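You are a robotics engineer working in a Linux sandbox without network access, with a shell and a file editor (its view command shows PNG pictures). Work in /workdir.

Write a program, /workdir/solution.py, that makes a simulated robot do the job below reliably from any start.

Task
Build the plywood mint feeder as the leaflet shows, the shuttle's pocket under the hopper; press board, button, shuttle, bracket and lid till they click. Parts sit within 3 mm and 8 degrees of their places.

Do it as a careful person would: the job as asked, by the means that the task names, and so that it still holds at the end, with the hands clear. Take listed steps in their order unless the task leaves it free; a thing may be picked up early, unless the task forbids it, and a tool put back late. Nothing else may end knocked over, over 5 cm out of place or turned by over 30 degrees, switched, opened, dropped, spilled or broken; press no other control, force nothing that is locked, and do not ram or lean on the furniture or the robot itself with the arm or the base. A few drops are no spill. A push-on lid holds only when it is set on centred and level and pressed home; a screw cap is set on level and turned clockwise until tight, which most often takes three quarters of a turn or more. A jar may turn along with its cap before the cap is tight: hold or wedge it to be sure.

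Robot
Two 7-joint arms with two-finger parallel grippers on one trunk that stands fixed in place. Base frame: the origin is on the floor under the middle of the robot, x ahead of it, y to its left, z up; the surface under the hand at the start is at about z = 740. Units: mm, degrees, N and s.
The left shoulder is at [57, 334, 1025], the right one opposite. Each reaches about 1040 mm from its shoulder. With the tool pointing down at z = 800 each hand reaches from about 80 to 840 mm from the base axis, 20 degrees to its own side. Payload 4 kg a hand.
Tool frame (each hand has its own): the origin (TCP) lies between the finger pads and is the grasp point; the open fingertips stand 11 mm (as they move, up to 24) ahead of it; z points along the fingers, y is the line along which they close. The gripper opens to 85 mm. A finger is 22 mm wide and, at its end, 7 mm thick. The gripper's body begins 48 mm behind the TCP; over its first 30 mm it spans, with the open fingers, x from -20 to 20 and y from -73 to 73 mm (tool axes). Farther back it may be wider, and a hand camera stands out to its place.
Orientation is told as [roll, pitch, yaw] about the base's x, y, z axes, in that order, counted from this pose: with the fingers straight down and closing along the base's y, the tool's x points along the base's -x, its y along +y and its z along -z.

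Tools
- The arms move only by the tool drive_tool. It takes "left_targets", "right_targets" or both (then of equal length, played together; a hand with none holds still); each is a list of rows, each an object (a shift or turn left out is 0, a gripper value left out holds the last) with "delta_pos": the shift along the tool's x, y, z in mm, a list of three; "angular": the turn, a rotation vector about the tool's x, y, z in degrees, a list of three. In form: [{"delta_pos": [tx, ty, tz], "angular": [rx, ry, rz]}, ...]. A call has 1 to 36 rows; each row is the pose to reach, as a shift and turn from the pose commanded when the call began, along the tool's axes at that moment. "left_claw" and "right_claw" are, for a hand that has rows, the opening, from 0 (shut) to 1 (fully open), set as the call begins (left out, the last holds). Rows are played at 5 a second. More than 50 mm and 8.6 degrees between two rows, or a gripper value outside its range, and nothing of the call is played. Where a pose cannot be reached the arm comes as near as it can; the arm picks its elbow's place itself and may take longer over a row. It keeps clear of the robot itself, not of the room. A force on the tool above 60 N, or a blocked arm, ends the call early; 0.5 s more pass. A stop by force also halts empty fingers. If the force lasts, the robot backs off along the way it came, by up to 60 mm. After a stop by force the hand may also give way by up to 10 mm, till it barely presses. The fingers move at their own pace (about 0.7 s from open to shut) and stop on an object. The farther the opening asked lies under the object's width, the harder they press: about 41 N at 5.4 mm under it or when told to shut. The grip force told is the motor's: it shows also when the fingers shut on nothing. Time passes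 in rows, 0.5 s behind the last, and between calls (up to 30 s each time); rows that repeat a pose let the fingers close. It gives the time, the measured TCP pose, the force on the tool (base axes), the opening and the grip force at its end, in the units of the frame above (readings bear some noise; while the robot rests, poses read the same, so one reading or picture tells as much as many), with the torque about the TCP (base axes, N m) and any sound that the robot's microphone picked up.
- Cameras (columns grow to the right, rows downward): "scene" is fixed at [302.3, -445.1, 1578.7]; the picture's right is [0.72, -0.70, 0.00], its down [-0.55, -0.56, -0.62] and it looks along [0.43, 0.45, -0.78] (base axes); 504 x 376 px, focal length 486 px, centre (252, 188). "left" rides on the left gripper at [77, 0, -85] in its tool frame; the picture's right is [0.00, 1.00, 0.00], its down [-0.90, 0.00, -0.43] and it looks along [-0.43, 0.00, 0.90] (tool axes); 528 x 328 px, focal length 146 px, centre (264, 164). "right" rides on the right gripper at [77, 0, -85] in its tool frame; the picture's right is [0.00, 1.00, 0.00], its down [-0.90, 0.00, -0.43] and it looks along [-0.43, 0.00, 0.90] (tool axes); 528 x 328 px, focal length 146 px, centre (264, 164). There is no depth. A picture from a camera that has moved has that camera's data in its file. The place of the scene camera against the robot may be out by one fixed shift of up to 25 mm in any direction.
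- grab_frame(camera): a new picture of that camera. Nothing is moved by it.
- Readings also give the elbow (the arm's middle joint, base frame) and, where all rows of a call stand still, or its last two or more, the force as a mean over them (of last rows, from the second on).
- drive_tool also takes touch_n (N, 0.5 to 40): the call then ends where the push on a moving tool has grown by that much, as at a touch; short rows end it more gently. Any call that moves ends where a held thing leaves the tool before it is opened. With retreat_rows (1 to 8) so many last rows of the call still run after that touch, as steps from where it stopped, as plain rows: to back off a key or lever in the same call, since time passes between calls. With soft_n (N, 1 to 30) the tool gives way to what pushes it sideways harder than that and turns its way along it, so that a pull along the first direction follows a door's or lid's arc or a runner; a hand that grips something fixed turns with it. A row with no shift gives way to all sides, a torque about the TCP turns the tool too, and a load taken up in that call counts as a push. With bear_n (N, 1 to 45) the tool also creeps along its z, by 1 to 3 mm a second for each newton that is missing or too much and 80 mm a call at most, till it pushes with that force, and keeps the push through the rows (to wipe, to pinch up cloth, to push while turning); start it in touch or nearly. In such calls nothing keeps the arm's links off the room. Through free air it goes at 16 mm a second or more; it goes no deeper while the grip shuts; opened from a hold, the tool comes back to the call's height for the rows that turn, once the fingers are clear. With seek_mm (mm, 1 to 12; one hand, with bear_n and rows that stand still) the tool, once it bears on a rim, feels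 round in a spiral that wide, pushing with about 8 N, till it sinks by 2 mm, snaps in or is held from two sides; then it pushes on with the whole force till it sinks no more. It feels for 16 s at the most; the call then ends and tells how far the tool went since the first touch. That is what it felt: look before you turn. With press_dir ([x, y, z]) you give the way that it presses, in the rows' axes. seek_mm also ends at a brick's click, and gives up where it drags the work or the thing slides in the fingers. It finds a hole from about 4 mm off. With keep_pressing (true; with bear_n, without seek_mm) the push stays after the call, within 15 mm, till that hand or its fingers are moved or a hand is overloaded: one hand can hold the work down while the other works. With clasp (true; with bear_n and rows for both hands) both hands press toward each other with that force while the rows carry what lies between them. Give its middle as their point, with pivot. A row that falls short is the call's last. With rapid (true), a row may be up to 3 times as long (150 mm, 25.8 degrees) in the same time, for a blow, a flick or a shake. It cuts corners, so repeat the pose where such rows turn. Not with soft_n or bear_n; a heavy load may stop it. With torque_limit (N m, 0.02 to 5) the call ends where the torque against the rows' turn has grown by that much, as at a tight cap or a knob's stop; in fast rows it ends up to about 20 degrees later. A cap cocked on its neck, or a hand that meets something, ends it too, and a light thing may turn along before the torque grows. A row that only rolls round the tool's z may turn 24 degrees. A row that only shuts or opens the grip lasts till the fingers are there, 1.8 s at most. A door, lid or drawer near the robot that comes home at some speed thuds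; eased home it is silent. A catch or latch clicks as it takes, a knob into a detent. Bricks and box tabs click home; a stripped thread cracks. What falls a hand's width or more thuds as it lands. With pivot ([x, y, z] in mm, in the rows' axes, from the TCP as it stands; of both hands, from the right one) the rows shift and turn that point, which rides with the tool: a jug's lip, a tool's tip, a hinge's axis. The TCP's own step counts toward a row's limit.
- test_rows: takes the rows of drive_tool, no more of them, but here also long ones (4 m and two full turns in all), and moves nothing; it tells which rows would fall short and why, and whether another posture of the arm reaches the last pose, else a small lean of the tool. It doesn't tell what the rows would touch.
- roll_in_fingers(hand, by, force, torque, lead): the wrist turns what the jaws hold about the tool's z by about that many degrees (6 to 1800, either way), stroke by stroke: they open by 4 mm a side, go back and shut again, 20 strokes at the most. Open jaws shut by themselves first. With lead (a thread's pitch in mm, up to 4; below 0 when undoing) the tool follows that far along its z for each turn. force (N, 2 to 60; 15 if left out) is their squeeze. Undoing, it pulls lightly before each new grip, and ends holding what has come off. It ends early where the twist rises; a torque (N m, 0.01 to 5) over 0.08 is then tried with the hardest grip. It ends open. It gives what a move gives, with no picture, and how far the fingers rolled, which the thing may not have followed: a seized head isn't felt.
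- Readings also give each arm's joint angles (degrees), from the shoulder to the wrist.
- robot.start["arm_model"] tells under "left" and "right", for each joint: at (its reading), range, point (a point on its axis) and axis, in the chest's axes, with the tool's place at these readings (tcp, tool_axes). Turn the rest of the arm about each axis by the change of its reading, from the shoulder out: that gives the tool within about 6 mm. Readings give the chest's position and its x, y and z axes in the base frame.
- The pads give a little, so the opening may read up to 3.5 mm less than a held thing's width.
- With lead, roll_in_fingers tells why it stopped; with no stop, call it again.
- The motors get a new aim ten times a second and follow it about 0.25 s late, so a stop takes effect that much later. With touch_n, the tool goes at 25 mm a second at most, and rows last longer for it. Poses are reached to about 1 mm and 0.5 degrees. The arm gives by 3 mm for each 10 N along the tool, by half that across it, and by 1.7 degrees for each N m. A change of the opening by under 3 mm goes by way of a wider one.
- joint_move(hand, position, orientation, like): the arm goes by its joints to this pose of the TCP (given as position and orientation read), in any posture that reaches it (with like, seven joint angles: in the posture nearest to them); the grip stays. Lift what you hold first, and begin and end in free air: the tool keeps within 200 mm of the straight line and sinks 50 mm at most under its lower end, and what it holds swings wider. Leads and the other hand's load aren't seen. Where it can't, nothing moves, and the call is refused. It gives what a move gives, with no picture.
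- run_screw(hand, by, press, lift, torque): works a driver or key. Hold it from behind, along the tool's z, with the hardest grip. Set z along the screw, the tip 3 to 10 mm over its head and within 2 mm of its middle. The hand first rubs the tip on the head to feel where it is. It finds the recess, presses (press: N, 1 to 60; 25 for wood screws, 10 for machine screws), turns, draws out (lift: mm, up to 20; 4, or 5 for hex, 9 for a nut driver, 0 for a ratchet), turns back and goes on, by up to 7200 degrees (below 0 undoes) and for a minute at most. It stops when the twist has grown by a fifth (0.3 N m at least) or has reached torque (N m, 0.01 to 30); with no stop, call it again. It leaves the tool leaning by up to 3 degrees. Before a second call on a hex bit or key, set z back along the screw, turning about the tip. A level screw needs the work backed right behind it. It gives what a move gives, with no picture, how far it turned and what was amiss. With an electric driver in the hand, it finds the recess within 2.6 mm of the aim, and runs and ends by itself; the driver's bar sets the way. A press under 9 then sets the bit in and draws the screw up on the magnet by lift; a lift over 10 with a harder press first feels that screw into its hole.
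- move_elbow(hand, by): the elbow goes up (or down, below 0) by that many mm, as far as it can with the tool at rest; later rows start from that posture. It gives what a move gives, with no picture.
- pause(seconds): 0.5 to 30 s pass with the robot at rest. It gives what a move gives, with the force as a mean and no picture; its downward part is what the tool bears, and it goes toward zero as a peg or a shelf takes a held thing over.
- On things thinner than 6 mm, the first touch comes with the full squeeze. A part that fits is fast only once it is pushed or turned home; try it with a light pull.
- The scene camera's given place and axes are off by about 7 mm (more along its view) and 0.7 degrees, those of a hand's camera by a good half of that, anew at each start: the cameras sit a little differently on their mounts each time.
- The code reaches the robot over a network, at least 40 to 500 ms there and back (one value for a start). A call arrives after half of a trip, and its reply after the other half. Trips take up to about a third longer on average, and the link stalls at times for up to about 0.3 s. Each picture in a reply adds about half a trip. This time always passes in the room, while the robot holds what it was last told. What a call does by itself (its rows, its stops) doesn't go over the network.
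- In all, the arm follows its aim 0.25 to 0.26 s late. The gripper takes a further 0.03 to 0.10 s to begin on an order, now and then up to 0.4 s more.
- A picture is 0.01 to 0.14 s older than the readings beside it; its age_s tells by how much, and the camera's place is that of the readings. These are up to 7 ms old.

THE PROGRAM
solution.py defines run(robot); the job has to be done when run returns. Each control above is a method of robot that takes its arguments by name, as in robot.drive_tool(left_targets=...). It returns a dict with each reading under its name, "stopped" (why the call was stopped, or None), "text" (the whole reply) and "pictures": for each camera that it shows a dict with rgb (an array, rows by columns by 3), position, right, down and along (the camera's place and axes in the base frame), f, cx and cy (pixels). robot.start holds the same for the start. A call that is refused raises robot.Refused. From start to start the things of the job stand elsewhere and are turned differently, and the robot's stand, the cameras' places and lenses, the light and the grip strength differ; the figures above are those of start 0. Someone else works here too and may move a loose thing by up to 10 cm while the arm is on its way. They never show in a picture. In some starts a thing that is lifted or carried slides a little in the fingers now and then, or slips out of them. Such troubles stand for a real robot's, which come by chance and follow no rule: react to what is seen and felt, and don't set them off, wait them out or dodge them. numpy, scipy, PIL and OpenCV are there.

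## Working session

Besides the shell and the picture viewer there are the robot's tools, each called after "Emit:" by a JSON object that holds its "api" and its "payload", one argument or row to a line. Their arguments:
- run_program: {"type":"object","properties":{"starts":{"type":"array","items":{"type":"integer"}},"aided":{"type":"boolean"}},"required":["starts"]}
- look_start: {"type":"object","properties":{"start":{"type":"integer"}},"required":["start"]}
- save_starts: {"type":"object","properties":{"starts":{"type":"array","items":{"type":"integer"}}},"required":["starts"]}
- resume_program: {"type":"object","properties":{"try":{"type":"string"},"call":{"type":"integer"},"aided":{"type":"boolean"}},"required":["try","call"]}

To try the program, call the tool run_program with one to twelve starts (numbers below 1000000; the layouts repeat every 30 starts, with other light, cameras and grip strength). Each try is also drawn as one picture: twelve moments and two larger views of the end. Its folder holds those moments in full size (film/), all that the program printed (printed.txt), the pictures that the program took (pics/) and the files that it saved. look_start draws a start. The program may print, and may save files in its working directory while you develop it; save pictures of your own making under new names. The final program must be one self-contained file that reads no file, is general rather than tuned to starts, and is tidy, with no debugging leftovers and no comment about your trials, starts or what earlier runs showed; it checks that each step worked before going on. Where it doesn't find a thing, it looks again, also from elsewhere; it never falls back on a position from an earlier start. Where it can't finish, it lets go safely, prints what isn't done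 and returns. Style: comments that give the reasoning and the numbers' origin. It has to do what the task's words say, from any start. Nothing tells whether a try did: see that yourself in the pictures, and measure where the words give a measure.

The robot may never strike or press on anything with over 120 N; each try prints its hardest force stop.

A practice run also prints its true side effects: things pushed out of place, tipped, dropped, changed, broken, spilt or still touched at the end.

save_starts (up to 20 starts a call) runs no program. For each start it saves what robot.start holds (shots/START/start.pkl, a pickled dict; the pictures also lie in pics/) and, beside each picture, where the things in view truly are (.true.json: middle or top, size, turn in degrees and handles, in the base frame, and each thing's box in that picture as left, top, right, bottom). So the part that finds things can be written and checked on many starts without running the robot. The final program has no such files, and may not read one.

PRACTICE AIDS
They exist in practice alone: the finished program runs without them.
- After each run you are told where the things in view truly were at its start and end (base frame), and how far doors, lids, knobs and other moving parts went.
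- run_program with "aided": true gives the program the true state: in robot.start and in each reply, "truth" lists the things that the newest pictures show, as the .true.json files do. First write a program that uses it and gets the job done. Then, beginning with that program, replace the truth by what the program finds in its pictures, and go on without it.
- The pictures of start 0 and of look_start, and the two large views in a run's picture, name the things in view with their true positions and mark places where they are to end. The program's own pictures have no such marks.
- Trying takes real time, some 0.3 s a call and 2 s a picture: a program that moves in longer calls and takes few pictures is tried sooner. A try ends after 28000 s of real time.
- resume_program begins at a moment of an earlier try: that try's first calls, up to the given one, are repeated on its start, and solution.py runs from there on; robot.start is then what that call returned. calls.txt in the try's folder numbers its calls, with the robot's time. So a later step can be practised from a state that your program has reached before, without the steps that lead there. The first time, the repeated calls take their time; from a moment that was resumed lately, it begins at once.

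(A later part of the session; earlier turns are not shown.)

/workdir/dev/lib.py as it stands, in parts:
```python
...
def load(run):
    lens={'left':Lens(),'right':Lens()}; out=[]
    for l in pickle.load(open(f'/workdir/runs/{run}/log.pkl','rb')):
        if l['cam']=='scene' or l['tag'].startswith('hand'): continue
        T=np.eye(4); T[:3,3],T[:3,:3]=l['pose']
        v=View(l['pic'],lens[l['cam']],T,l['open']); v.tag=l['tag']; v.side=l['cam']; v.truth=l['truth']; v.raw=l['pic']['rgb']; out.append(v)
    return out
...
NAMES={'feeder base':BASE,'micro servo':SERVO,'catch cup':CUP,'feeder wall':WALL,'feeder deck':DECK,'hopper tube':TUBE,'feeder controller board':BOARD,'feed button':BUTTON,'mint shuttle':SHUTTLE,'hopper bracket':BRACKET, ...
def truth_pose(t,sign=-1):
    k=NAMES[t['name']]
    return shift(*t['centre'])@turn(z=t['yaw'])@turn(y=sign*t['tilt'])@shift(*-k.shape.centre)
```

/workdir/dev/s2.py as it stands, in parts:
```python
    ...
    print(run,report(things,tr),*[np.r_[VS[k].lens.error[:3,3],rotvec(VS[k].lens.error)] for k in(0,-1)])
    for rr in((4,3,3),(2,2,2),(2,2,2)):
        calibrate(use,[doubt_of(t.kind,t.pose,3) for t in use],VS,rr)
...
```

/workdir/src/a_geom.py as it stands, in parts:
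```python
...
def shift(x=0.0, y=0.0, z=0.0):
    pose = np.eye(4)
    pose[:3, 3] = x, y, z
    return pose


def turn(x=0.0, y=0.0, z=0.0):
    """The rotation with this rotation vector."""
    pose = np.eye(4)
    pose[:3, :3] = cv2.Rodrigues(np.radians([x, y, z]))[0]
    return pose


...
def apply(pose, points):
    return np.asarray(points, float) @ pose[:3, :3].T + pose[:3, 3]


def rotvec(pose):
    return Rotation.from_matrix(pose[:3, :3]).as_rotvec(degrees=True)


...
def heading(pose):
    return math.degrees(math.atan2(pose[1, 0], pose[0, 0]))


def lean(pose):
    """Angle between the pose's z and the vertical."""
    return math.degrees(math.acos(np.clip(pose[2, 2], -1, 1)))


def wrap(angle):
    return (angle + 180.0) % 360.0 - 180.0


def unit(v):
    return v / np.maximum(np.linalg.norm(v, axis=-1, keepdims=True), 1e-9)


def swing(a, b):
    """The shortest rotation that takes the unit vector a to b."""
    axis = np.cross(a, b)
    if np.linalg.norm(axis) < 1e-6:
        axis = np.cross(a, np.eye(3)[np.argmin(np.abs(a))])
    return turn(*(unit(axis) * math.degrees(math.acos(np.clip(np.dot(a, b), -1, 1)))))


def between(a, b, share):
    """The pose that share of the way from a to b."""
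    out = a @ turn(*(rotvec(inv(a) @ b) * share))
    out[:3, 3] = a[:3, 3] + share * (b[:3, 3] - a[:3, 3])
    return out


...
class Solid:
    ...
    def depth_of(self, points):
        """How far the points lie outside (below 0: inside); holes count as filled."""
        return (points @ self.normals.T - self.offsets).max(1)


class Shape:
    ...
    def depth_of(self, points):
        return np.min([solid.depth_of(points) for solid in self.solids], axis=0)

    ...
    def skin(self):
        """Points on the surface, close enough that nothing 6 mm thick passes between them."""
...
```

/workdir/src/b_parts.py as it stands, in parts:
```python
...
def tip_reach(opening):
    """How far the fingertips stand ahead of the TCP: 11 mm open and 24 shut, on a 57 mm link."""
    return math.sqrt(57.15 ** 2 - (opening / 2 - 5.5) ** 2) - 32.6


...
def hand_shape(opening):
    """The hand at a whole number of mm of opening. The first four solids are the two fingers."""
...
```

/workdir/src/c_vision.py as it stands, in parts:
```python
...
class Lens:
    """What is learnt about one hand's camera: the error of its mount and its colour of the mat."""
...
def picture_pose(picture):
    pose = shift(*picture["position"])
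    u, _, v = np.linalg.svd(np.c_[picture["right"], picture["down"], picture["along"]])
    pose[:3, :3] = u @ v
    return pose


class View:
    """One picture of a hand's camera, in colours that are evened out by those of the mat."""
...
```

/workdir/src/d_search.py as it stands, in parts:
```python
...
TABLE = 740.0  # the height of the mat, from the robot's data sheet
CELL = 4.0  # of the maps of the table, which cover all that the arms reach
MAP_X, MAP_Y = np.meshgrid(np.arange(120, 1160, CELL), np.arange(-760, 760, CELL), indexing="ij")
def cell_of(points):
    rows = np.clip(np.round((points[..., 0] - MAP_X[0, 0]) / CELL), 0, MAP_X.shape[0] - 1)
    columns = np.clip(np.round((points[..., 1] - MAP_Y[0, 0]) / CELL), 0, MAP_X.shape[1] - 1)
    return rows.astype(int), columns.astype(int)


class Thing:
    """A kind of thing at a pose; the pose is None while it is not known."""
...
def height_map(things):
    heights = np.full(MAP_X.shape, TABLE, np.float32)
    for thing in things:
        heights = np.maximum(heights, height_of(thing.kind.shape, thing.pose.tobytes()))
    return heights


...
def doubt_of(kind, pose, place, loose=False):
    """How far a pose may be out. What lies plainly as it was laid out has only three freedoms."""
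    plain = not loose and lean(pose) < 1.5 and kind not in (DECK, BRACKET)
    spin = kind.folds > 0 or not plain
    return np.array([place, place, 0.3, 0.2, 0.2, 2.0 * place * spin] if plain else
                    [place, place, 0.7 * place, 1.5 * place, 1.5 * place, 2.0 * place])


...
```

```bash
cd /workdir && python3 - <<'EOF'
import json,glob,pickle,numpy as np
np.set_printoptions(precision=1,suppress=True,linewidth=200)
for s in range(20):
    T=json.load(open(glob.glob(f'shots/{s}/pics/*scene.true.json')[0]))['things']
    st=pickle.load(open(f'shots/{s}/start.pkl','rb'))
    print(s,sorted(set(t['foot_top_z'][0] for t in T)),st['chest position'],st['arm_model']['left']['joints'][1] if 'joints' in st['arm_model']['left'] else '', st['left_position'][2])
print(st.keys()); print(st['arm_model']['left'])
EOF
```

```text
0 [733.0, 740.0, 744.0] [-0.1, 0.0, 1025.0]  1030.7
1 [733.0, 740.0, 744.0] [0.0, 0.0, 1024.8]  1035.8
2 [733.0, 740.0, 744.0] [0.0, -0.2, 1024.8]  1028.6
3 [733.0, 740.0, 744.0, 752.0] [-0.1, 0.1, 1024.8]  991.8
4 [733.0, 740.0, 744.0, 752.0] [-0.0, 0.0, 1025.0]  1071.2
5 [733.0, 740.0, 744.0] [-0.1, 0.1, 1024.8]  982.6
6 [733.0, 740.0, 744.0] [0.0, 0.0, 1024.6]  1062.2
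7 [740.0, 744.0, 752.0] [0.0, 0.0, 1024.8]  1088.2
8 [733.0, 740.0, 744.0] [-0.0, -0.1, 1024.9]  1037.6
9 [733.0, 740.0, 744.0, 752.0] [-0.2, -0.2, 1024.8]  1061.3
10 [733.0, 740.0, 744.0, 752.0] [0.1, 0.0, 1024.8]  983.0
11 [733.0, 740.0, 744.0] [-0.0, -0.1, 1024.9]  1080.5
12 [733.0, 740.0, 744.0, 752.0] [0.0, 0.1, 1024.9]  1059.5
13 [733.0, 740.0, 744.0] [0.0, 0.1, 1024.9]  1068.1
14 [733.0, 740.0, 744.0] [0.0, -0.2, 1024.8]  1067.5
15 [733.0, 740.0, 744.0] [0.1, 0.0, 1024.7]  1068.9
16 [733.0, 740.0, 744.0] [-0.1, -0.1, 1024.8]  1040.2
17 [733.0, 740.0, 744.0] [0.0, -0.1, 1024.7]  1020.9
18 [740.0, 744.0] [-0.0, 0.0, 1024.7]  1031.1
19 [733.0, 740.0, 744.0] [0.0, -0.1, 1024.9]  1002.0
dict_keys(['stopped', 'text', 'clock', 'left_position', 'left_orientation', 'left_contact_force', 'left_ft_torque', 'left_opening', 'left_finger_force', 'left_joint angles', 'left_elbow', 'right_position', 'right_orientation', 'right_contact_force', 'right_ft_torque', 'right_opening', 'right_finger_force', 'right_joint angles', 'right_elbow', 'chest position', 'chest axes', 'pictures', 'arm_model'])
{'at': [-10.68, 31.95, -47.32, 82.18, 23.63, 76.09, 142.03], 'range': [[-175.0, 175.0], [-126.0, 126.0], [-175.0, 175.0], [2.0, 145.0], [-175.0, 175.0], [-117.0, 117.0], [-175.0, 175.0]], 'point': [[60.0, 330.0, -128.4], [59.0, 335.3, 0.0], [167.2, 362.2, 178.5], [273.5, 377.8, 359.5], [430.0, 248.5, 312.0], [511.0, 185.1, 286.6], [511.0, 184.9, 119.1]], 'axis': [[0.0, 0.0, -1.0], [-0.1853, 0.9827, 0.0], [0.52, 0.098, 0.8485], [0.4874, 0.7818, -0.389], [0.7657, -0.5967, -0.2399], [0.6147, 0.7888, 0.0001], [0.0005, -0.0003, -1.0]], 'slides': [False, False, False, False, False, False, False], 'tcp': [511.1, 184.9, -22.9], 'tool_axes': [[-1.0, -0.0007, -0.0005], [-0.0007, 1.0, -0.0003], [0.0005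, -0.0003, -1.0]]}
```

```bash
cd /workdir/dev && sed -i 's/np.array(\[place, place, 0.3, 0.2, 0.2, 2.0 \* place \* spin\] if plain/np.array([place, place, 0, 0, 0, 2.0 * place * spin] if plain/' ../src/d_search.py && sed -i 's/for rr in((4,3,3),(2,2,2),(2,2,2))/for rr in((4,3,3),(2,2))/' s2.py && export OMP_NUM_THREADS=1; (python3 s2.py 0 1 2 3 > /tmp/o1 2>&1 & python3 s2.py 4 5 6 7 8 > /tmp/o2 2>&1; wait); cat /tmp/o1 /tmp/o2
```

```text
008_start2 mean [ 0.29  0.64 -0.31] max [1.21 1.97 4.  ] [-0.91 -0.54 -1.11  0.07  0.17  0.21] [ 0.84 -0.2   5.88  0.12 -0.13  0.16]
     mean [ 0.32  0.49 -0.31] max [1.15 2.25 4.  ] [-1.44 -0.86 -1.44  0.01  0.22  0.23] [ 0.85 -0.17  6.48  0.17 -0.13  0.2 ]
     mean [ 0.3   0.49 -0.31] max [1.14 2.2  4.  ] [-1.46 -0.79 -1.47  0.02  0.22  0.24] [ 0.75 -0.15  6.44  0.17 -0.12  0.2 ]
009_start5 mean [-0.15 -0.38  0.13] max [0.8 0.9 0.5] [ 1.8   1.42 -1.55  0.23  0.02 -0.28] [  2.53   2.   -11.45   0.17   0.16  -0.13]
     mean [-0.05 -0.15  0.13] max [0.78 0.81 0.5 ] [ 0.53  2.48 -0.58  0.44  0.19 -0.28] [  3.38   1.7  -11.22   0.15   0.04  -0.13]
     mean [-0.05 -0.15  0.13] max [0.75 0.79 0.5 ] [ 0.56  2.47 -0.62  0.43  0.18 -0.28] [  3.35   1.66 -11.24   0.13   0.04  -0.13]
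009_start13 mean [-0.15  0.22 -0.76] max [0.95 1.12 4.  ] [-0.53 -0.16  5.13  0.33 -0.29  0.01] [ 1.37 -0.72 -6.54  0.13  0.15 -0.01]
     mean [-0.03  0.22 -0.76] max [0.86 1.28 4.  ] [-1.53 -0.34  5.5   0.33 -0.15  0.04] [ 1.58 -0.62 -5.99  0.2   0.11 -0.02]
     mean [-0.02  0.2  -0.76] max [0.87 1.23 4.  ] [-1.51 -0.39  5.39  0.31 -0.16  0.04] [ 1.5  -0.55 -6.05  0.21  0.12 -0.  ]
009_start0 mean [ 0.08  0.49 -0.31] max [1.29 1.44 4.  ] [-1.36 -0.72  5.15  0.08  0.2   0.07] [-4.67 -0.87 -5.07 -0.2   0.05  0.06]
     mean [-0.32  0.58 -0.31] max [1.18 1.4  4.  ] [-0.97 -0.27  5.69  0.18  0.16  0.09] [-4.37 -0.4  -4.77 -0.09 -0.    0.03]
     mean [-0.37  0.57 -0.31] max [1.16 1.47 4.  ] [-0.99 -0.25  5.63  0.18  0.15  0.09] [-4.33 -0.36 -4.85 -0.09 -0.01  0.03]
009_start9 mean [-0.12 -0.4   0.13] max [0.6  1.38 0.5 ] [ 3.39  0.71  2.19 -0.17  0.02  0.02] [-0.69 -1.07  2.5   0.3   0.2  -0.01]
     mean [ 0.02 -0.45  0.13] max [0.75 2.01 0.5 ] [ 3.15  0.47  2.05 -0.24  0.04  0.02] [-0.75 -1.17  2.38  0.27  0.21  0.01]
     mean [ 0.02 -0.43  0.13] max [0.69 1.74 0.5 ] [ 3.09  0.5   2.   -0.24  0.05  0.03] [-0.76 -1.16  2.37  0.27  0.21  0.01]
009_start16 mean [ 0.01 -0.41 -0.31] max [0.51 1.13 4.  ] [-3.07 -0.69 -3.46 -0.05  0.14 -0.13] [ 4.38 -1.66 -2.26 -0.07 -0.32 -0.24]
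     mean [ 0.12 -0.4  -0.31] max [0.9  0.94 4.  ] [-3.37 -1.27 -3.46 -0.14  0.21 -0.18] [ 4.2  -1.38 -1.98  0.01 -0.32 -0.2 ]
     mean [ 0.1  -0.42 -0.31] max [0.87 0.96 4.  ] [-3.31 -1.3  -3.5  -0.15  0.2  -0.18] [ 4.13 -1.32 -2.01  0.02 -0.31 -0.2 ]
009_start1 mean [ 0.55  0.49 -0.31] max [0.97 0.99 4.  ] [-1.14 -2.66 -5.43  0.04  0.34  0.1 ] [ 8.02  0.38 -1.2   0.11  0.42  0.16]
     mean [ 0.39  0.55 -0.31] max [0.97 1.18 4.  ] [-0.83 -2.3  -4.91  0.13  0.27  0.1 ] [ 8.66  0.36 -1.03  0.12  0.32  0.09]
     mean [ 0.38  0.53 -0.31] max [0.97 1.12 4.  ] [-0.73 -2.28 -4.94  0.13  0.26  0.1 ] [ 8.5   0.38 -1.06  0.12  0.35  0.1 ]
009_start10 mean [-0.29 -0.82  0.13] max [0.76 1.74 0.5 ] [ 1.48 -3.3  -3.88 -0.08 -0.06 -0.42] [-2.18  0.62 -5.35  0.41 -0.44 -0.42]
     mean [-0.58 -0.51  0.13] max [1.11 0.84 0.5 ] [ 2.09 -3.19 -2.8  -0.04 -0.15 -0.42] [-3.63 -0.63 -4.82  0.38 -0.29 -0.29]
     mean [-0.58 -0.5   0.13] max [1.15 0.86 0.5 ] [ 2.14 -3.13 -2.74 -0.03 -0.15 -0.43] [-3.61 -0.63 -4.87  0.37 -0.29 -0.3 ]
009_start19 mean [-0.02  0.26  0.13] max [1.08 0.57 0.5 ] [-1.87  3.43 -0.48  0.18  0.14 -0.01] [-3.09  2.62 -7.5  -0.05 -0.13 -0.09]
     mean [-0.03  0.2   0.13] max [1.08 0.49 0.5 ] [-1.51  3.25 -0.42  0.19  0.09 -0.07] [-2.77  2.86 -7.13  0.02 -0.17 -0.09]
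     mean [-0.04  0.2   0.13] max [1.08 0.5  0.5 ] [-1.47  3.35 -0.42  0.2   0.09 -0.07] [-2.8   2.87 -7.08  0.03 -0.17 -0.09]
```

```bash
cd /workdir && sed -i 's/kind not in (DECK, BRACKET)$/kind not in (DECK, BRACKET, WALL)/' src/d_search.py && cat > src/e_arm.py <<'EOF'


# ---------------------------------------------------------------------------
# The arms
# ---------------------------------------------------------------------------

UPPER_ARM, FOREARM, HAND_LENGTH = 421.0, 314.5, 309.5  # as the robot's arm model gives them


class Trouble(Exception):
    """A move or a step that did not go as meant."""


def clearance(points, things):
    """How near the points come to the things or the table; 30 mm stands for anything farther."""
    least = min(30.0, points[:, 2].min() - TABLE + 2)  # the table's height is sure, the rest to 2 mm
    low, high = points.min(0), points.max(0)
    for thing in things:
        shape = thing.kind.shape
        if np.linalg.norm(np.clip(thing.middle, low, high) - thing.middle) < shape.radius + least:
            local = apply(inv(thing.pose), points)
            local = local[((local > shape.low - 30) & (local < shape.high + 30)).all(1)]
            if len(local):
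                least = min(least, shape.depth_of(local).min())
    return least


@functools.lru_cache(None)
def hand_points(opening):
    return np.r_[hand_shape(min(opening, 85)).skin, WRIST.skin[::2]]


def turned_apart(pose):
    """The tool's orientation as a tilt (a rotation vector) on top of a yaw."""
    tilt = swing(-UP, pose[:3, 2])
    return rotvec(tilt), heading(inv(tilt) @ pose @ TOOL_DOWN)


def glide(a, b, laps):
    """Poses from a to b that turn about the vertical the short way, plus so many whole turns."""
    (tilt_a, yaw_a), (tilt_b, yaw_b) = turned_apart(a), turned_apart(b)
    spin = wrap(yaw_b - yaw_a) + 360 * laps
    count = math.ceil(max(gap(a, b)[0] / 30, (abs(spin) + np.linalg.norm(tilt_b - tilt_a)) / 7.5, 1))
    return [shift(*(a[:3, 3] + share * (b - a)[:3, 3])) @ turn(*(tilt_a + share * (tilt_b - tilt_a)))
            @ turn(z=yaw_a + share * spin) @ TOOL_DOWN for share in np.linspace(0, 1, count + 1)]


class Arm:
    """One arm with its hand and camera. `held` is the thing in the hand, at the pose `grip`."""

    def __init__(self, robot, side):
        self.robot, self.side, self.sign = robot, side, 1 if side == "left" else -1
        self.shoulder = np.array([60.0, 330.0 * self.sign, 1025.0])
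        self.parking = self.own(420, 470, 1060, 60)
        self.lens, self.held, self.grip, self.width = Lens(), None, None, 0.0
        self.note(robot.start)
        self.mount = inv(self.pose) @ picture_pose(robot.start["pictures"][side])

    def own(self, x, y, z, yaw, tilt=0.0):
        """A pose that is given for the left arm, mirrored to this one's side."""
        return shift(x, y * self.sign, z) @ turn(z=yaw * self.sign) @ turn(y=-tilt) @ TOOL_DOWN

    def note(self, reply):
        self.pose = shift(*reply[self.side + "_position"])
        self.pose[:3, :3] = Rotation.from_euler("xyz", reply[self.side + "_orientation"], True).as_matrix()
        self.pose = self.pose @ TOOL_DOWN
        self.opening, self.joints = reply[self.side + "_opening"], reply[self.side + "_joint angles"]
        self.force = np.array(reply[self.side + "_contact_force"])
        if self.held:
            self.held.pose = self.pose @ self.grip
        return reply

    def look(self):
        picture = self.robot.grab_frame(camera=self.side)["pictures"][self.side]
        return View(picture, self.lens, picture_pose(picture) @ inv(self.mount), self.opening)

    # --- What the arm can reach ---

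    def posture(self, pose):
        """The wrist's place and its three angles, with the elbow at its highest."""
        wrist = pose[:3, 3] - HAND_LENGTH * pose[:3, 2]
        span, along = np.linalg.norm(wrist - self.shoulder), unit(wrist - self.shoulder)
        over = unit(UP - along * along[2])
        bend = math.acos(np.clip((span ** 2 + FOREARM ** 2 - UPPER_ARM ** 2) / (2 * span * FOREARM), -1, 1))
        forearm = math.cos(bend) * along - math.sin(bend) * over
        under = -math.sin(bend) * along - math.cos(bend) * over
        x, y, z = forearm @ pose[:3, :3]
        aside = math.atan2(pose[:3, 2] @ np.cross(forearm, under), pose[:3, 2] @ under)
        return wrist, span, *np.degrees([aside, math.acos(np.clip(z, -1, 1)), -self.sign * math.atan2(y, x)])

    def strain(self, pose):
        """How much of its room the arm uses up at this pose: over 1, the pose is ruled out.

        The bounds keep off the stretched arm (735 mm), the straight wrist, the joints' stops (175,
        117 and 175 degrees), the other arm's parking place and whatever stands beside the mat.
        """
        wrist, span, fifth, sixth, seventh = self.posture(pose)
        across = self.sign * np.array([wrist[1], pose[1, 3]])
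        return max(abs(span - 520) / 198, abs(fifth) / 130, abs(sixth - 64) / 48, abs(seventh) / 160,
                   *np.abs(across - 180) / 390, (620 - wrist[0]) / 440)

    def route(self, start, end, things, load=None):
        """Poses that go up, across and down again, or None.

        The way across is 20 mm over whatever is under the hand and its load (points in the tool's
        frame), so that a part that slips has not far to fall. The leaflet is too tall for that: where
        it is in the way, the hand first draws back from it.
        """
        points = np.r_[hand_points(round(self.opening))[::6], hand_points(20)[::6], np.zeros((0, 3)) if load is None else load]
        tall = [thing for thing in things if thing.kind is LEAFLET]
        floor = ndimage.grey_dilation(height_map([thing for thing in things if thing not in tall]), size=9) + 20
        backs = [shift(*(unit((self.shoulder - pose[:3, 3]) * (1, 0.5, 0)) * 130)) @ pose for pose in (start, end)]
        for stops in ([start, end], [start, backs[1], end], [start, backs[0], end], [start, *backs, end]):
            poses = []
            for a, b in zip(stops, stops[1:]):
                ways = [glide(a, b, laps) for laps in (0, -1, 1)]
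                poses += min(ways, key=lambda way: np.abs(np.unwrap([self.posture(pose)[4] for pose in way],
                                                                    period=360)).max().round())[bool(poses):]
            placed = np.array([apply(pose, points) for pose in poses])
            heights = np.array([pose[2, 3] for pose in poses]) + np.maximum(0, (floor[cell_of(placed)] - placed[..., 2]).max(1))
            # The arm cuts corners, so it climbs early and sinks late, and never dips between two humps.
            heights = ndimage.maximum_filter1d(heights, 3) if np.ptp(heights) < 150 else heights
            heights = np.minimum(np.maximum.accumulate(heights), np.maximum.accumulate(heights[::-1])[::-1])
            poses = [shift(z=height - pose[2, 3]) @ pose for pose, height in zip(poses, heights)]
            worst = max(1.0, self.strain(start), self.strain(end)) + 0.05
            nearest = min(10, *[clearance(apply(pose, points), tall) - 1 for pose in (start, end)])
            if all(self.strain(pose) < worst and clearance(apply(pose, points), tall) > nearest for pose in poses):
                return [poses[0], *poses, poses[-1], end, end]
        return None

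    # --- Moves ---

    def drive(self, poses, opening=None, **options):
        """One call. Rows count from the pose as it was read, so that errors don't add up."""
        rows = [{"delta_pos": step[:3, 3].tolist(), "angular": rotvec(step).tolist()}
                for step in inv(self.pose) @ np.array(poses)]
        if opening is not None:
            options[self.side + "_claw"] = float(np.clip(opening / 85, 0, 1))
        reply = self.note(self.robot.drive_tool(**{self.side + "_targets": rows}, **options))
        dbg_reply(self, reply, options)  #D
        if self.held and (self.opening < self.width - 5.5 or "left the tool" in (reply["stopped"] or "")):
            self.held.lost, self.held = True, None
            raise Trouble("the part left the fingers")
        return reply

    def follow(self, poses, stride=45.0, **options):
        """Goes through the poses in rows of `stride` mm and 8 degrees at most. Gives the last reply."""
        poses = list(poses)
        while True:
            rows = [self.pose]
            while poses and len(rows) <= 20:  # so that a call turns by less than half a turn
                distance, angle = gap(rows[-1], poses[0])
                count = math.ceil(max(distance / stride, angle / 8, 1e-3))
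                rows.append(between(rows[-1], poses.pop(0) if count == 1 else poses[0], 1 / count))
            reply = self.drive(rows[1:], **options)
            if reply["stopped"] and "touch_n" in options:
                return reply
            distance, angle = gap(self.pose, rows[-1])
            if reply["stopped"] or distance > 12 or angle > 5:
                raise Trouble(reply["stopped"] or f"the {self.side} hand fell short")
            if not poses:
                return reply

    def travel(self, target, things, opening=None):
        """Goes to the target without touching the things; the fingers open on the way up."""
        load = apply(self.grip, self.held.kind.shape.skin[::3]) if self.held else None
        poses = self.route(self.pose, target, [thing for thing in things if thing is not self.held], load)
        if poses is None:
            raise Trouble(f"the {self.side} hand has no free way")
        if gap(self.pose, poses[0])[0] > 5:
            self.follow(poses[:2], 20 if self.held else 30)
        self.follow(poses[1:], 30 if self.held else 45, opening=opening)

    def fingers(self, opening):
        self.drive([self.pose], opening)

    def settle(self, target, within, pivot=(0, 0, 0)):
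        """Brings a point of the tool over its place at the target. Each move ends some 0.5 mm astray
        and one under 0.7 mm is not made, so it tries a few times, going up and down by turns."""
        for attempt in range(10):
            off = apply(target, pivot) - apply(self.pose, pivot)
            if np.linalg.norm(off[:2]) < within and abs(off[2]) < 2.5 and gap(self.pose, target)[1] < 0.7:
                return
            goal = shift(z=(0 if np.linalg.norm(off) > 1.2 else 1.2 if off[2] > 0 else -1.2)) @ target
            self.follow([goal, goal], 20)
EOF
cat > src/f_plan.py <<'EOF'


# ---------------------------------------------------------------------------
# Choosing grips and places
# ---------------------------------------------------------------------------

TAKE_PLAY, LEAVE_PLAY = 14, 8  # how much wider than a part the fingers are before and after


def twins(kind):
    """The turns about its z that leave a thing the same."""
    return [turn(z=angle) for angle in range(0, 360, 360 // kind.folds if kind.folds else 15)]


class Grasp:
    """A pinch taken along a line, with the tool tilted about that line away from the part's z."""

    def __init__(self, pinch, line, tilt):
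        self.pinch, self.tilt = pinch, tilt
        self.frame = shift(*pinch.middle)
        self.frame[:3, :3] = np.c_[np.cross(line, -UP), line, -UP]
        self.frame = self.frame @ turn(y=tilt)

    def tool(self, pose):
        """The tool's pose for the part's. Tilted pads reach down with a corner, which then goes next
        to the pinch's middle: no deeper than the fingertips would, and 1 mm over the table."""
        tool, depth = pose @ self.frame, self.pinch.depth
        tip, middle = tip_reach(self.pinch.width - 2), tool[2, 3]
        tool = tool @ shift(max(0, 11 - depth) * np.clip(2 * tool[2, 0], -1, 1), 0, depth - tip)
        lowest = apply(tool, [(x, y * (self.pinch.width / 2 + 11), tip) for x in (-11, 11) for y in (-1, 1)])[:, 2]
        return shift(z=max(0, middle - depth - lowest.reshape(2, 2).mean(1).min(), TABLE + 1 - lowest.min())) @ tool


def grasps(kind, pose):
    """The grasps whose line is about level and whose tool comes from above."""
    for pinch in kind.pinches:
        if pinch.line is not None:
            lines = [pinch.line, -pinch.line]
        else:
            level = heading(inv(pose)) if lean(pose) < 10 else math.degrees(math.atan2(pose[2, 1], pose[2, 0]))
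            lines = [turn(z=level + angle)[:3, 0] for angle in range(0, 360, 15)]
        for line in lines:
            if abs(pose[2, :3] @ line) < (0.45 if pinch.line is not None else 0.2):
                options = [Grasp(pinch, line, tilt) for tilt in range(-165, 181, 15)]
                yield from (grasp for grasp in options if (pose @ grasp.frame)[2, 2] < -0.35)


def pose_cost(arm, tool, opening, things):
    """What speaks against the hand coming straight down to this pose; infinite if it can't."""
    strain = max(arm.strain(tool), arm.strain(shift(z=70) @ tool))
    if strain > 1:
        return np.inf
    points = apply(tool, hand_points(round(opening)))
    room = clearance(points, things)
    if room > 1:
        sweep = np.concatenate([points[k::3] + UP * rise for k, rise in zip((0, 1, 2, 0, 1, 2), (6, 14, 25, 40, 60, 85))])
        room = min(room, clearance(sweep, things))
    return strain ** 4 + 4 / room + (lean(tool @ TOOL_DOWN) / 45) ** 2 if room > 1 else np.inf


class Move:
    """A thing is to be taken by an arm with a grasp, and brought to the pose `goal`."""

    def __init__(self, arm, thing, grasp, goal, cost):
        self.arm, self.thing, self.grasp, self.goal, self.cost = arm, thing, grasp, goal, cost


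def takes(arms, thing, things, most_tilt=180):
    """The ways in which the thing can be taken, the best first."""
    found = []
    for grasp, arm in itertools.product(grasps(thing.kind, thing.pose), arms):
        if abs(grasp.tilt) <= most_tilt:
            cost = pose_cost(arm, grasp.tool(thing.pose), grasp.pinch.width + TAKE_PLAY, things)
            found.append(Move(arm, thing, grasp, None, cost + 1.5 * (not grasp.pinch.good)))
    return sorted((move for move in found if move.cost < np.inf), key=lambda move: move.cost)


def best_move(moves, goals, things, tries=150):
    """The best pair of a way to take the thing and one of the goals, which come with their costs."""
    pairs = []
    for move, (cost, goal) in itertools.product(moves, goals):
        take = move.grasp.tool(move.thing.pose)
        put = goal @ inv(move.thing.pose) @ take
        strain = move.arm.strain(put)
        if strain <= 1:
            spin = abs(move.arm.posture(put)[4] - move.arm.posture(take)[4])
            pairs.append((move.cost + cost + spin / 400, strain ** 4, move, goal, take, put))
    options, known = [], {}
    for cost, _, move, goal, take, put in sorted(pairs, key=lambda pair: pair[0] + pair[1]):
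        others = [thing for thing in things if thing is not move.thing]
        key = (move.arm, move.grasp.pinch, put.round(1).tobytes())
        if key not in known:
            if len(known) >= tries and options:
                break
            known[key] = pose_cost(move.arm, put, move.grasp.pinch.width + LEAVE_PLAY, others)
        if known[key] < np.inf:
            options.append((cost + known[key], move, goal, take, put, others))
    for cost, move, goal, take, put, others in sorted(options, key=lambda option: option[0])[:40]:
        load = apply(inv(take) @ move.thing.pose, move.thing.kind.shape.skin[::3])
        if move.arm.route(take, put, others, load) and move.arm.route(move.arm.parking, take, things):
            return Move(move.arm, move.thing, move.grasp, goal, cost)
    return None


def room_map(things, area):
    """For each cell, how far it is from the mat's rim and from the things. Tall ones count as 40 mm
    wider all round, since the hand's body has to pass them."""
    heights = height_map(things)
    low = ndimage.distance_transform_edt(area & (heights < TABLE + 1))
    tall = ndimage.distance_transform_edt(heights < TABLE + 40)
    return np.minimum(low * CELL, tall * CELL - 40)


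def handy(arms, point):
    """How easily the arms' upright hands get there, as the worse one's strain."""
    costs = []
    for arm in arms:
        yaw = math.degrees(math.atan2(*(point - arm.shoulder)[1::-1]))
        costs.append(arm.strain(shift(*point) @ turn(z=yaw + 180) @ TOOL_DOWN))
    return max(costs)


def base_places(arms, base, things, area):
    """Free places for the base at which both hands reach all of the feeder, with their costs."""
    room = room_map([thing for thing in things if thing is not base], area)
    inside = np.mgrid[-95:96:10, -70:71:10, 0:1].reshape(3, -1).T
    marks = [(-76, 34, 130), (76, 34, 130), (-38, -36, 90), (52, -36, 90), (22, 30, 230)]
    poses = [shift(x, y, TABLE) @ turn(z=yaw) for x in range(360, 601, 20) for y in range(-140, 141, 20)
             for yaw in range(0, 360, 30)]
    places = []
    for pose in [base.pose, *poses]:
        free = room[cell_of(apply(pose, inside))].min()
        if free > 6:
            strain = max(handy(arms, point) for point in apply(pose, marks))
            distance, angle = gap(pose, base.pose)
            if strain < 0.97:
                places.append((2 * strain ** 6 + 20 / min(free, 50) + distance / 400 + angle / 180, pose))
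    return sorted(places, key=lambda place: place[0])


def spare_places(arms, thing, rest, things, area):
    """Free places to set a thing down in this attitude, from which one of the arms takes it easily."""
    room = room_map([other for other in things if other is not thing], area)
    size = np.linalg.norm((thing.kind.shape.high - thing.kind.shape.low)[:2]) / 2
    spots = []
    for x, y in itertools.product(range(300, 761, 20), range(-500, 501, 20)):
        point = np.array([x, y, TABLE + 60])
        free = room[cell_of(point)] - size
        strain = min(handy([arm], point) for arm in arms)
        if free > 12 and strain < 0.93:
            spots.append((strain ** 6 + 30 / min(free, 60) + np.linalg.norm(point - thing.middle) / 400, point))
    chosen = []
    for cost, point in sorted(spots, key=lambda spot: spot[0]):
        if len(chosen) < 14 and all(np.linalg.norm(point - other) > 70 for _, other in chosen):
            chosen.append((cost, point))
    centred = shift(*(apply(rest, thing.kind.shape.centre) * (-1, -1, 0))) @ rest
    return [(cost, shift(*point[:2], TABLE) @ turn(z=yaw) @ centred) for cost, point in chosen
            for yaw in range(0, 360, 30)]
EOF
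cat > dev/p1.py <<'EOF'
exec(open('/workdir/dev/lib.py').read())
KINDS={k.name:k for k in(LEAFLET,BASE,DECK,WALL,RACK,BOARD,STAND,CUP,TUBE,SHUTTLE,BRACKET,BUTTON,LID,SERVO,PAD)}
class R: pass
SEATS=[(BOARD,-38,-36,19),(BUTTON,52,-36,15),(CUP,-31,22,15),(SERVO,5.5,53,49),(WALL,-76,34,4),(WALL,76,34,4),(DECK,0,34,73),(SHUTTLE,0,53,79.3),(BRACKET,22,30,79),(TUBE,22,30,87),(LID,22,30,164)]
def layout(s):
    f=glob.glob(f'/workdir/dev/found_*_start{s}.pkl'); things=[]
    if f:
        for n,P in pickle.load(open(f[0],'rb'))[0]:
            t=Thing(KINDS[n]); t.pose=P; things.append(t)
    else:
        for tr in json.load(open(glob.glob(f'/workdir/shots/{s}/pics/*scene.true.json')[0]))['things']:
            t=Thing(NAMES[tr['name']]); t.pose=truth_pose(tr); things.append(t)
    return things
area=(MAP_X>285)&(MAP_X<1010)&(np.abs(MAP_Y)<600)
if __name__=='__main__':
  for s in sys.argv[1:]:
    r=R(); r.start=pickle.load(open(f'/workdir/shots/{s}/start.pkl','rb'))
    arms=[Arm(r,'left'),Arm(r,'right')]; things=layout(s); t0=time.time()
    if not any(t.kind is BASE for t in things): continue
    base=[t for t in things if t.kind is BASE][0]
    pl=base_places(arms,base,things,area); out=f'{s}: base {base.pose[:2,3].round()} n={len(pl)}'
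    if not any(p is base.pose for c,p in pl):
        m=best_move(takes(arms,base,things),pl[:200],things)
        if m is None: print(out,'NO MOVE'); continue
        out+=f' -> {m.goal[:2,3]} dyaw {wrap(heading(m.goal)-heading(base.pose)):.0f} {m.arm.side[0]} t{m.grasp.tilt} c{m.cost:.1f}'; base.pose=m.goal
    done=[]
    for k,x,y,z in SEATS:
        c=[t for t in things if t.kind is k and t not in done]
        if not c: continue
        goals=[(0,base.pose@shift(x,y,z)@w) for w in twins(k)]
        for a in range(3):
            m=best_move([mv for t in c for mv in takes(arms,t,things,0)],goals,things)
            if m: break
            t=c[0]; m=best_move(takes(arms,t,things)[:12],spare_places(arms,t,k.rests[k is BRACKET],things,area),things)
            if m is None: out+=f' | {k.name} STUCK'; break
            out+=f' | stage {k.name} {t.middle[:2].round()}->{m.goal[:2,3].round()} {m.arm.side[0]} t{m.grasp.tilt} c{m.cost:.1f}'; t.pose=m.goal; m=None
        if m: out+=f' | {k.name[:4]} {m.arm.side[0]}{m.cost:.1f}'+('' if m.grasp.pinch.good else '!'); m.thing.pose=m.goal; done.append(m.thing)
    print(out,f'{time.time()-t0:.0f}s',flush=True)
EOF
cat > dev/z_debug.py <<'EOF'
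def dbg_reply(*a): pass
EOF
cd dev; export OMP_NUM_THREADS=1; (python3 p1.py 0 1 2 5 9 > /tmp/o1 2>&1 & python3 p1.py 10 13 16 19 > /tmp/o2 2>&1; wait); cat /tmp/o1 /tmp/o2
```

```text
0: base [692.  17.] n=257 -> [420. -60.] dyaw -9 l t-30 c4.2 | stage board [783. 337.]->[700. 439.] l t15 c3.6 | boar l2.1 | butt l2.8 | cup l1.2 | stage servo [ 888. -113.]->[ 640. -120.] r t-45 c4.5 | serv r2.2 | wall l1.3 | wall l1.6 | deck r1.9 | stage shuttle [ 747. -162.]->[635. -80.] r t-15 c3.4 | shut r2.5 | brac r1.9 | tube l1.9 | stage lid [ 908. -202.]->[ 660. -100.] r t30 c5.1 | lid r1.6 21s
1: base [569. -85.] n=238 -> [500. -20.] dyaw 24 r t0 c2.4 | boar l3.1! | stage button [744. -95.]->[ 640. -140.] r t15 c3.6 | butt r2.6 | cup l1.1 | stage servo [727. -34.]->[ 640. -140.] l t15 c3.3 | serv r2.6 | wall l1.0 | wall l1.2 | deck r2.6 | shut r3.1 | brac r2.0 | stage tube [748.  38.]->[680.  60.] l t15 c2.5 | tube l1.5 | lid r1.9 20s
2: base [626.  18.] n=70 -> [540. -20.] dyaw -0 l t15 c3.3 | boar l1.8 | butt r2.8 | cup l1.3 | serv l2.9 | wall l1.0 | wall l1.4 | deck r1.6 | shut r2.7 | brac r2.0 | tube l1.5 | lid r1.6 10s
5: base [405. -81.] n=118 | boar r1.7 | butt r2.7 | cup l1.2 | serv l4.1! | wall l1.3 | wall l1.2 | deck r2.5 | shut r3.7 | brac r2.9 | tube r3.4! | stage lid [ 332. -258.]->[ 440. -280.] r t-15 c3.3 | lid r1.9 7s
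9: base [589. -99.] n=245 -> [500.   0.] dyaw 6 r t0 c2.7 | stage board [770.  10.]->[ 681. -120.] r t30 c3.9 | boar r2.1 | butt r2.6 | cup l1.0 | serv l4.9! | wall l1.0 | wall l1.1 | deck r1.5 | stage shuttle [ 845. -475.]->[ 715. -460.] r t-15 c3.9 | shut r2.9 | brac r2.5 | tube l1.2 | lid r1.8 16s
10: base [759. -36.] n=720 -> [500.  20.] dyaw 31 r t-15 c3.1 | boar r1.8 | butt r2.7 | cup l1.7 | serv l2.3 | wall l1.5 | wall l1.3 | deck r1.3 | shut r2.5 | brac r2.7 | tube r0.8 | lid l1.5 14s
13: base [588. 163.] n=57 -> [580.   0.] dyaw -1 l t0 c2.4 | boar r2.4 | stage button [ 779. -251.]->[ 720. -300.] r t15 c3.6 | butt r3.3 | cup r1.1 | serv l2.7 | wall l1.2 | wall l0.8 | deck r1.5 | shut r2.8 | stage bracket [725.  59.]->[690. 186.] l t15 c2.9 | brac l2.2 | tube r1.5 | lid l1.7 14s
16: base [638.  62.] n=55 -> [520. -80.] dyaw 49 r t0 c3.5 | boar l2.1 | butt r2.6 | cup l1.7 | stage servo [659. 252.]->[620. 120.] l t-30 c4.9 | serv l3.1 | wall l1.6 | wall l1.3 | deck r1.5 | shut r2.8 | brac r2.8 | tube r0.9 | lid r2.2 12s
19: base [592. -60.] n=438 -> [480.   0.] dyaw 31 r t0 c2.0 | boar l2.0 | butt r3.4 | cup r1.2 | stage servo [718. -50.]->[ 640. -100.] r t15 c2.2 | serv r2.5 | wall l1.2 | wall l0.9 | deck r1.7 | shut r2.9 | brac r2.6 | stage tube [ 801. -357.]->[ 700. -400.] r t15 c2.3 | tube r1.1 | lid l1.4 16s
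```

```bash
cd /workdir && wc -l src/* && ls dev && python3 - <<'EOF'
import pickle
st=pickle.load(open('shots/0/start.pkl','rb')); print(st['text'][:1500])
EOF
grep -h -i "sound\|microph" runs/*/printed.txt | head -5
```

```text
  217 src/a_geom.py
  189 src/b_parts.py
  294 src/c_vision.py
  192 src/d_search.py
  185 src/e_arm.py
  158 src/f_plan.py
 1235 total
c1.py
c2.pkl
c2.py
c3.py
c4.py
cad.py
e1.py
e2.py
e3.py
e4.py
e5.py
e6.py
fit0.py
found_008_start2.pkl
found_009_start0.pkl
found_009_start1.pkl
found_009_start10.pkl
found_009_start13.pkl
found_009_start16.pkl
found_009_start19.pkl
found_009_start5.pkl
found_009_start9.pkl
lib.py
m1.pkl
m1.py
m2.pkl
m2.py
p1.py
s1.py
s2.py
view.py
xlib.py
z_debug.py
clock: 0.0
left_position: [461.7, 286.7, 1030.7]
left_orientation: [0.0, 0.0, 0.0]
left_contact_force: [-0.7, 0.7, -0.8]
left_ft_torque: [0.0, -0.04, 0.01]
left_opening: 85.3
left_finger_force: 0.1
left_joint angles: [-39.3, 28.9, -70.0, 91.4, 27.6, 79.2, 146.3]
left_elbow: [205.9, 461.1, 1396.0]
right_position: [443.9, -119.2, 1041.7]
right_orientation: [0.0, 0.0, 0.0]
right_contact_force: [0.5, -0.2, 0.2]
right_ft_torque: [0.01, -0.01, 0.02]
right_opening: 85.0
right_finger_force: 0.0
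right_joint angles: [4.8, 22.0, -34.8, 84.2, 12.6, 77.8, 139.6]
right_elbow: [215.3, -324.1, 1412.8]
chest position: [-0.1, 0.0, 1025.0]
chest axes: [[1.0, 0.0004, 0.0], [-0.0004, 1.0, 0.0], [0.0, 0.0, 1.0]]
```

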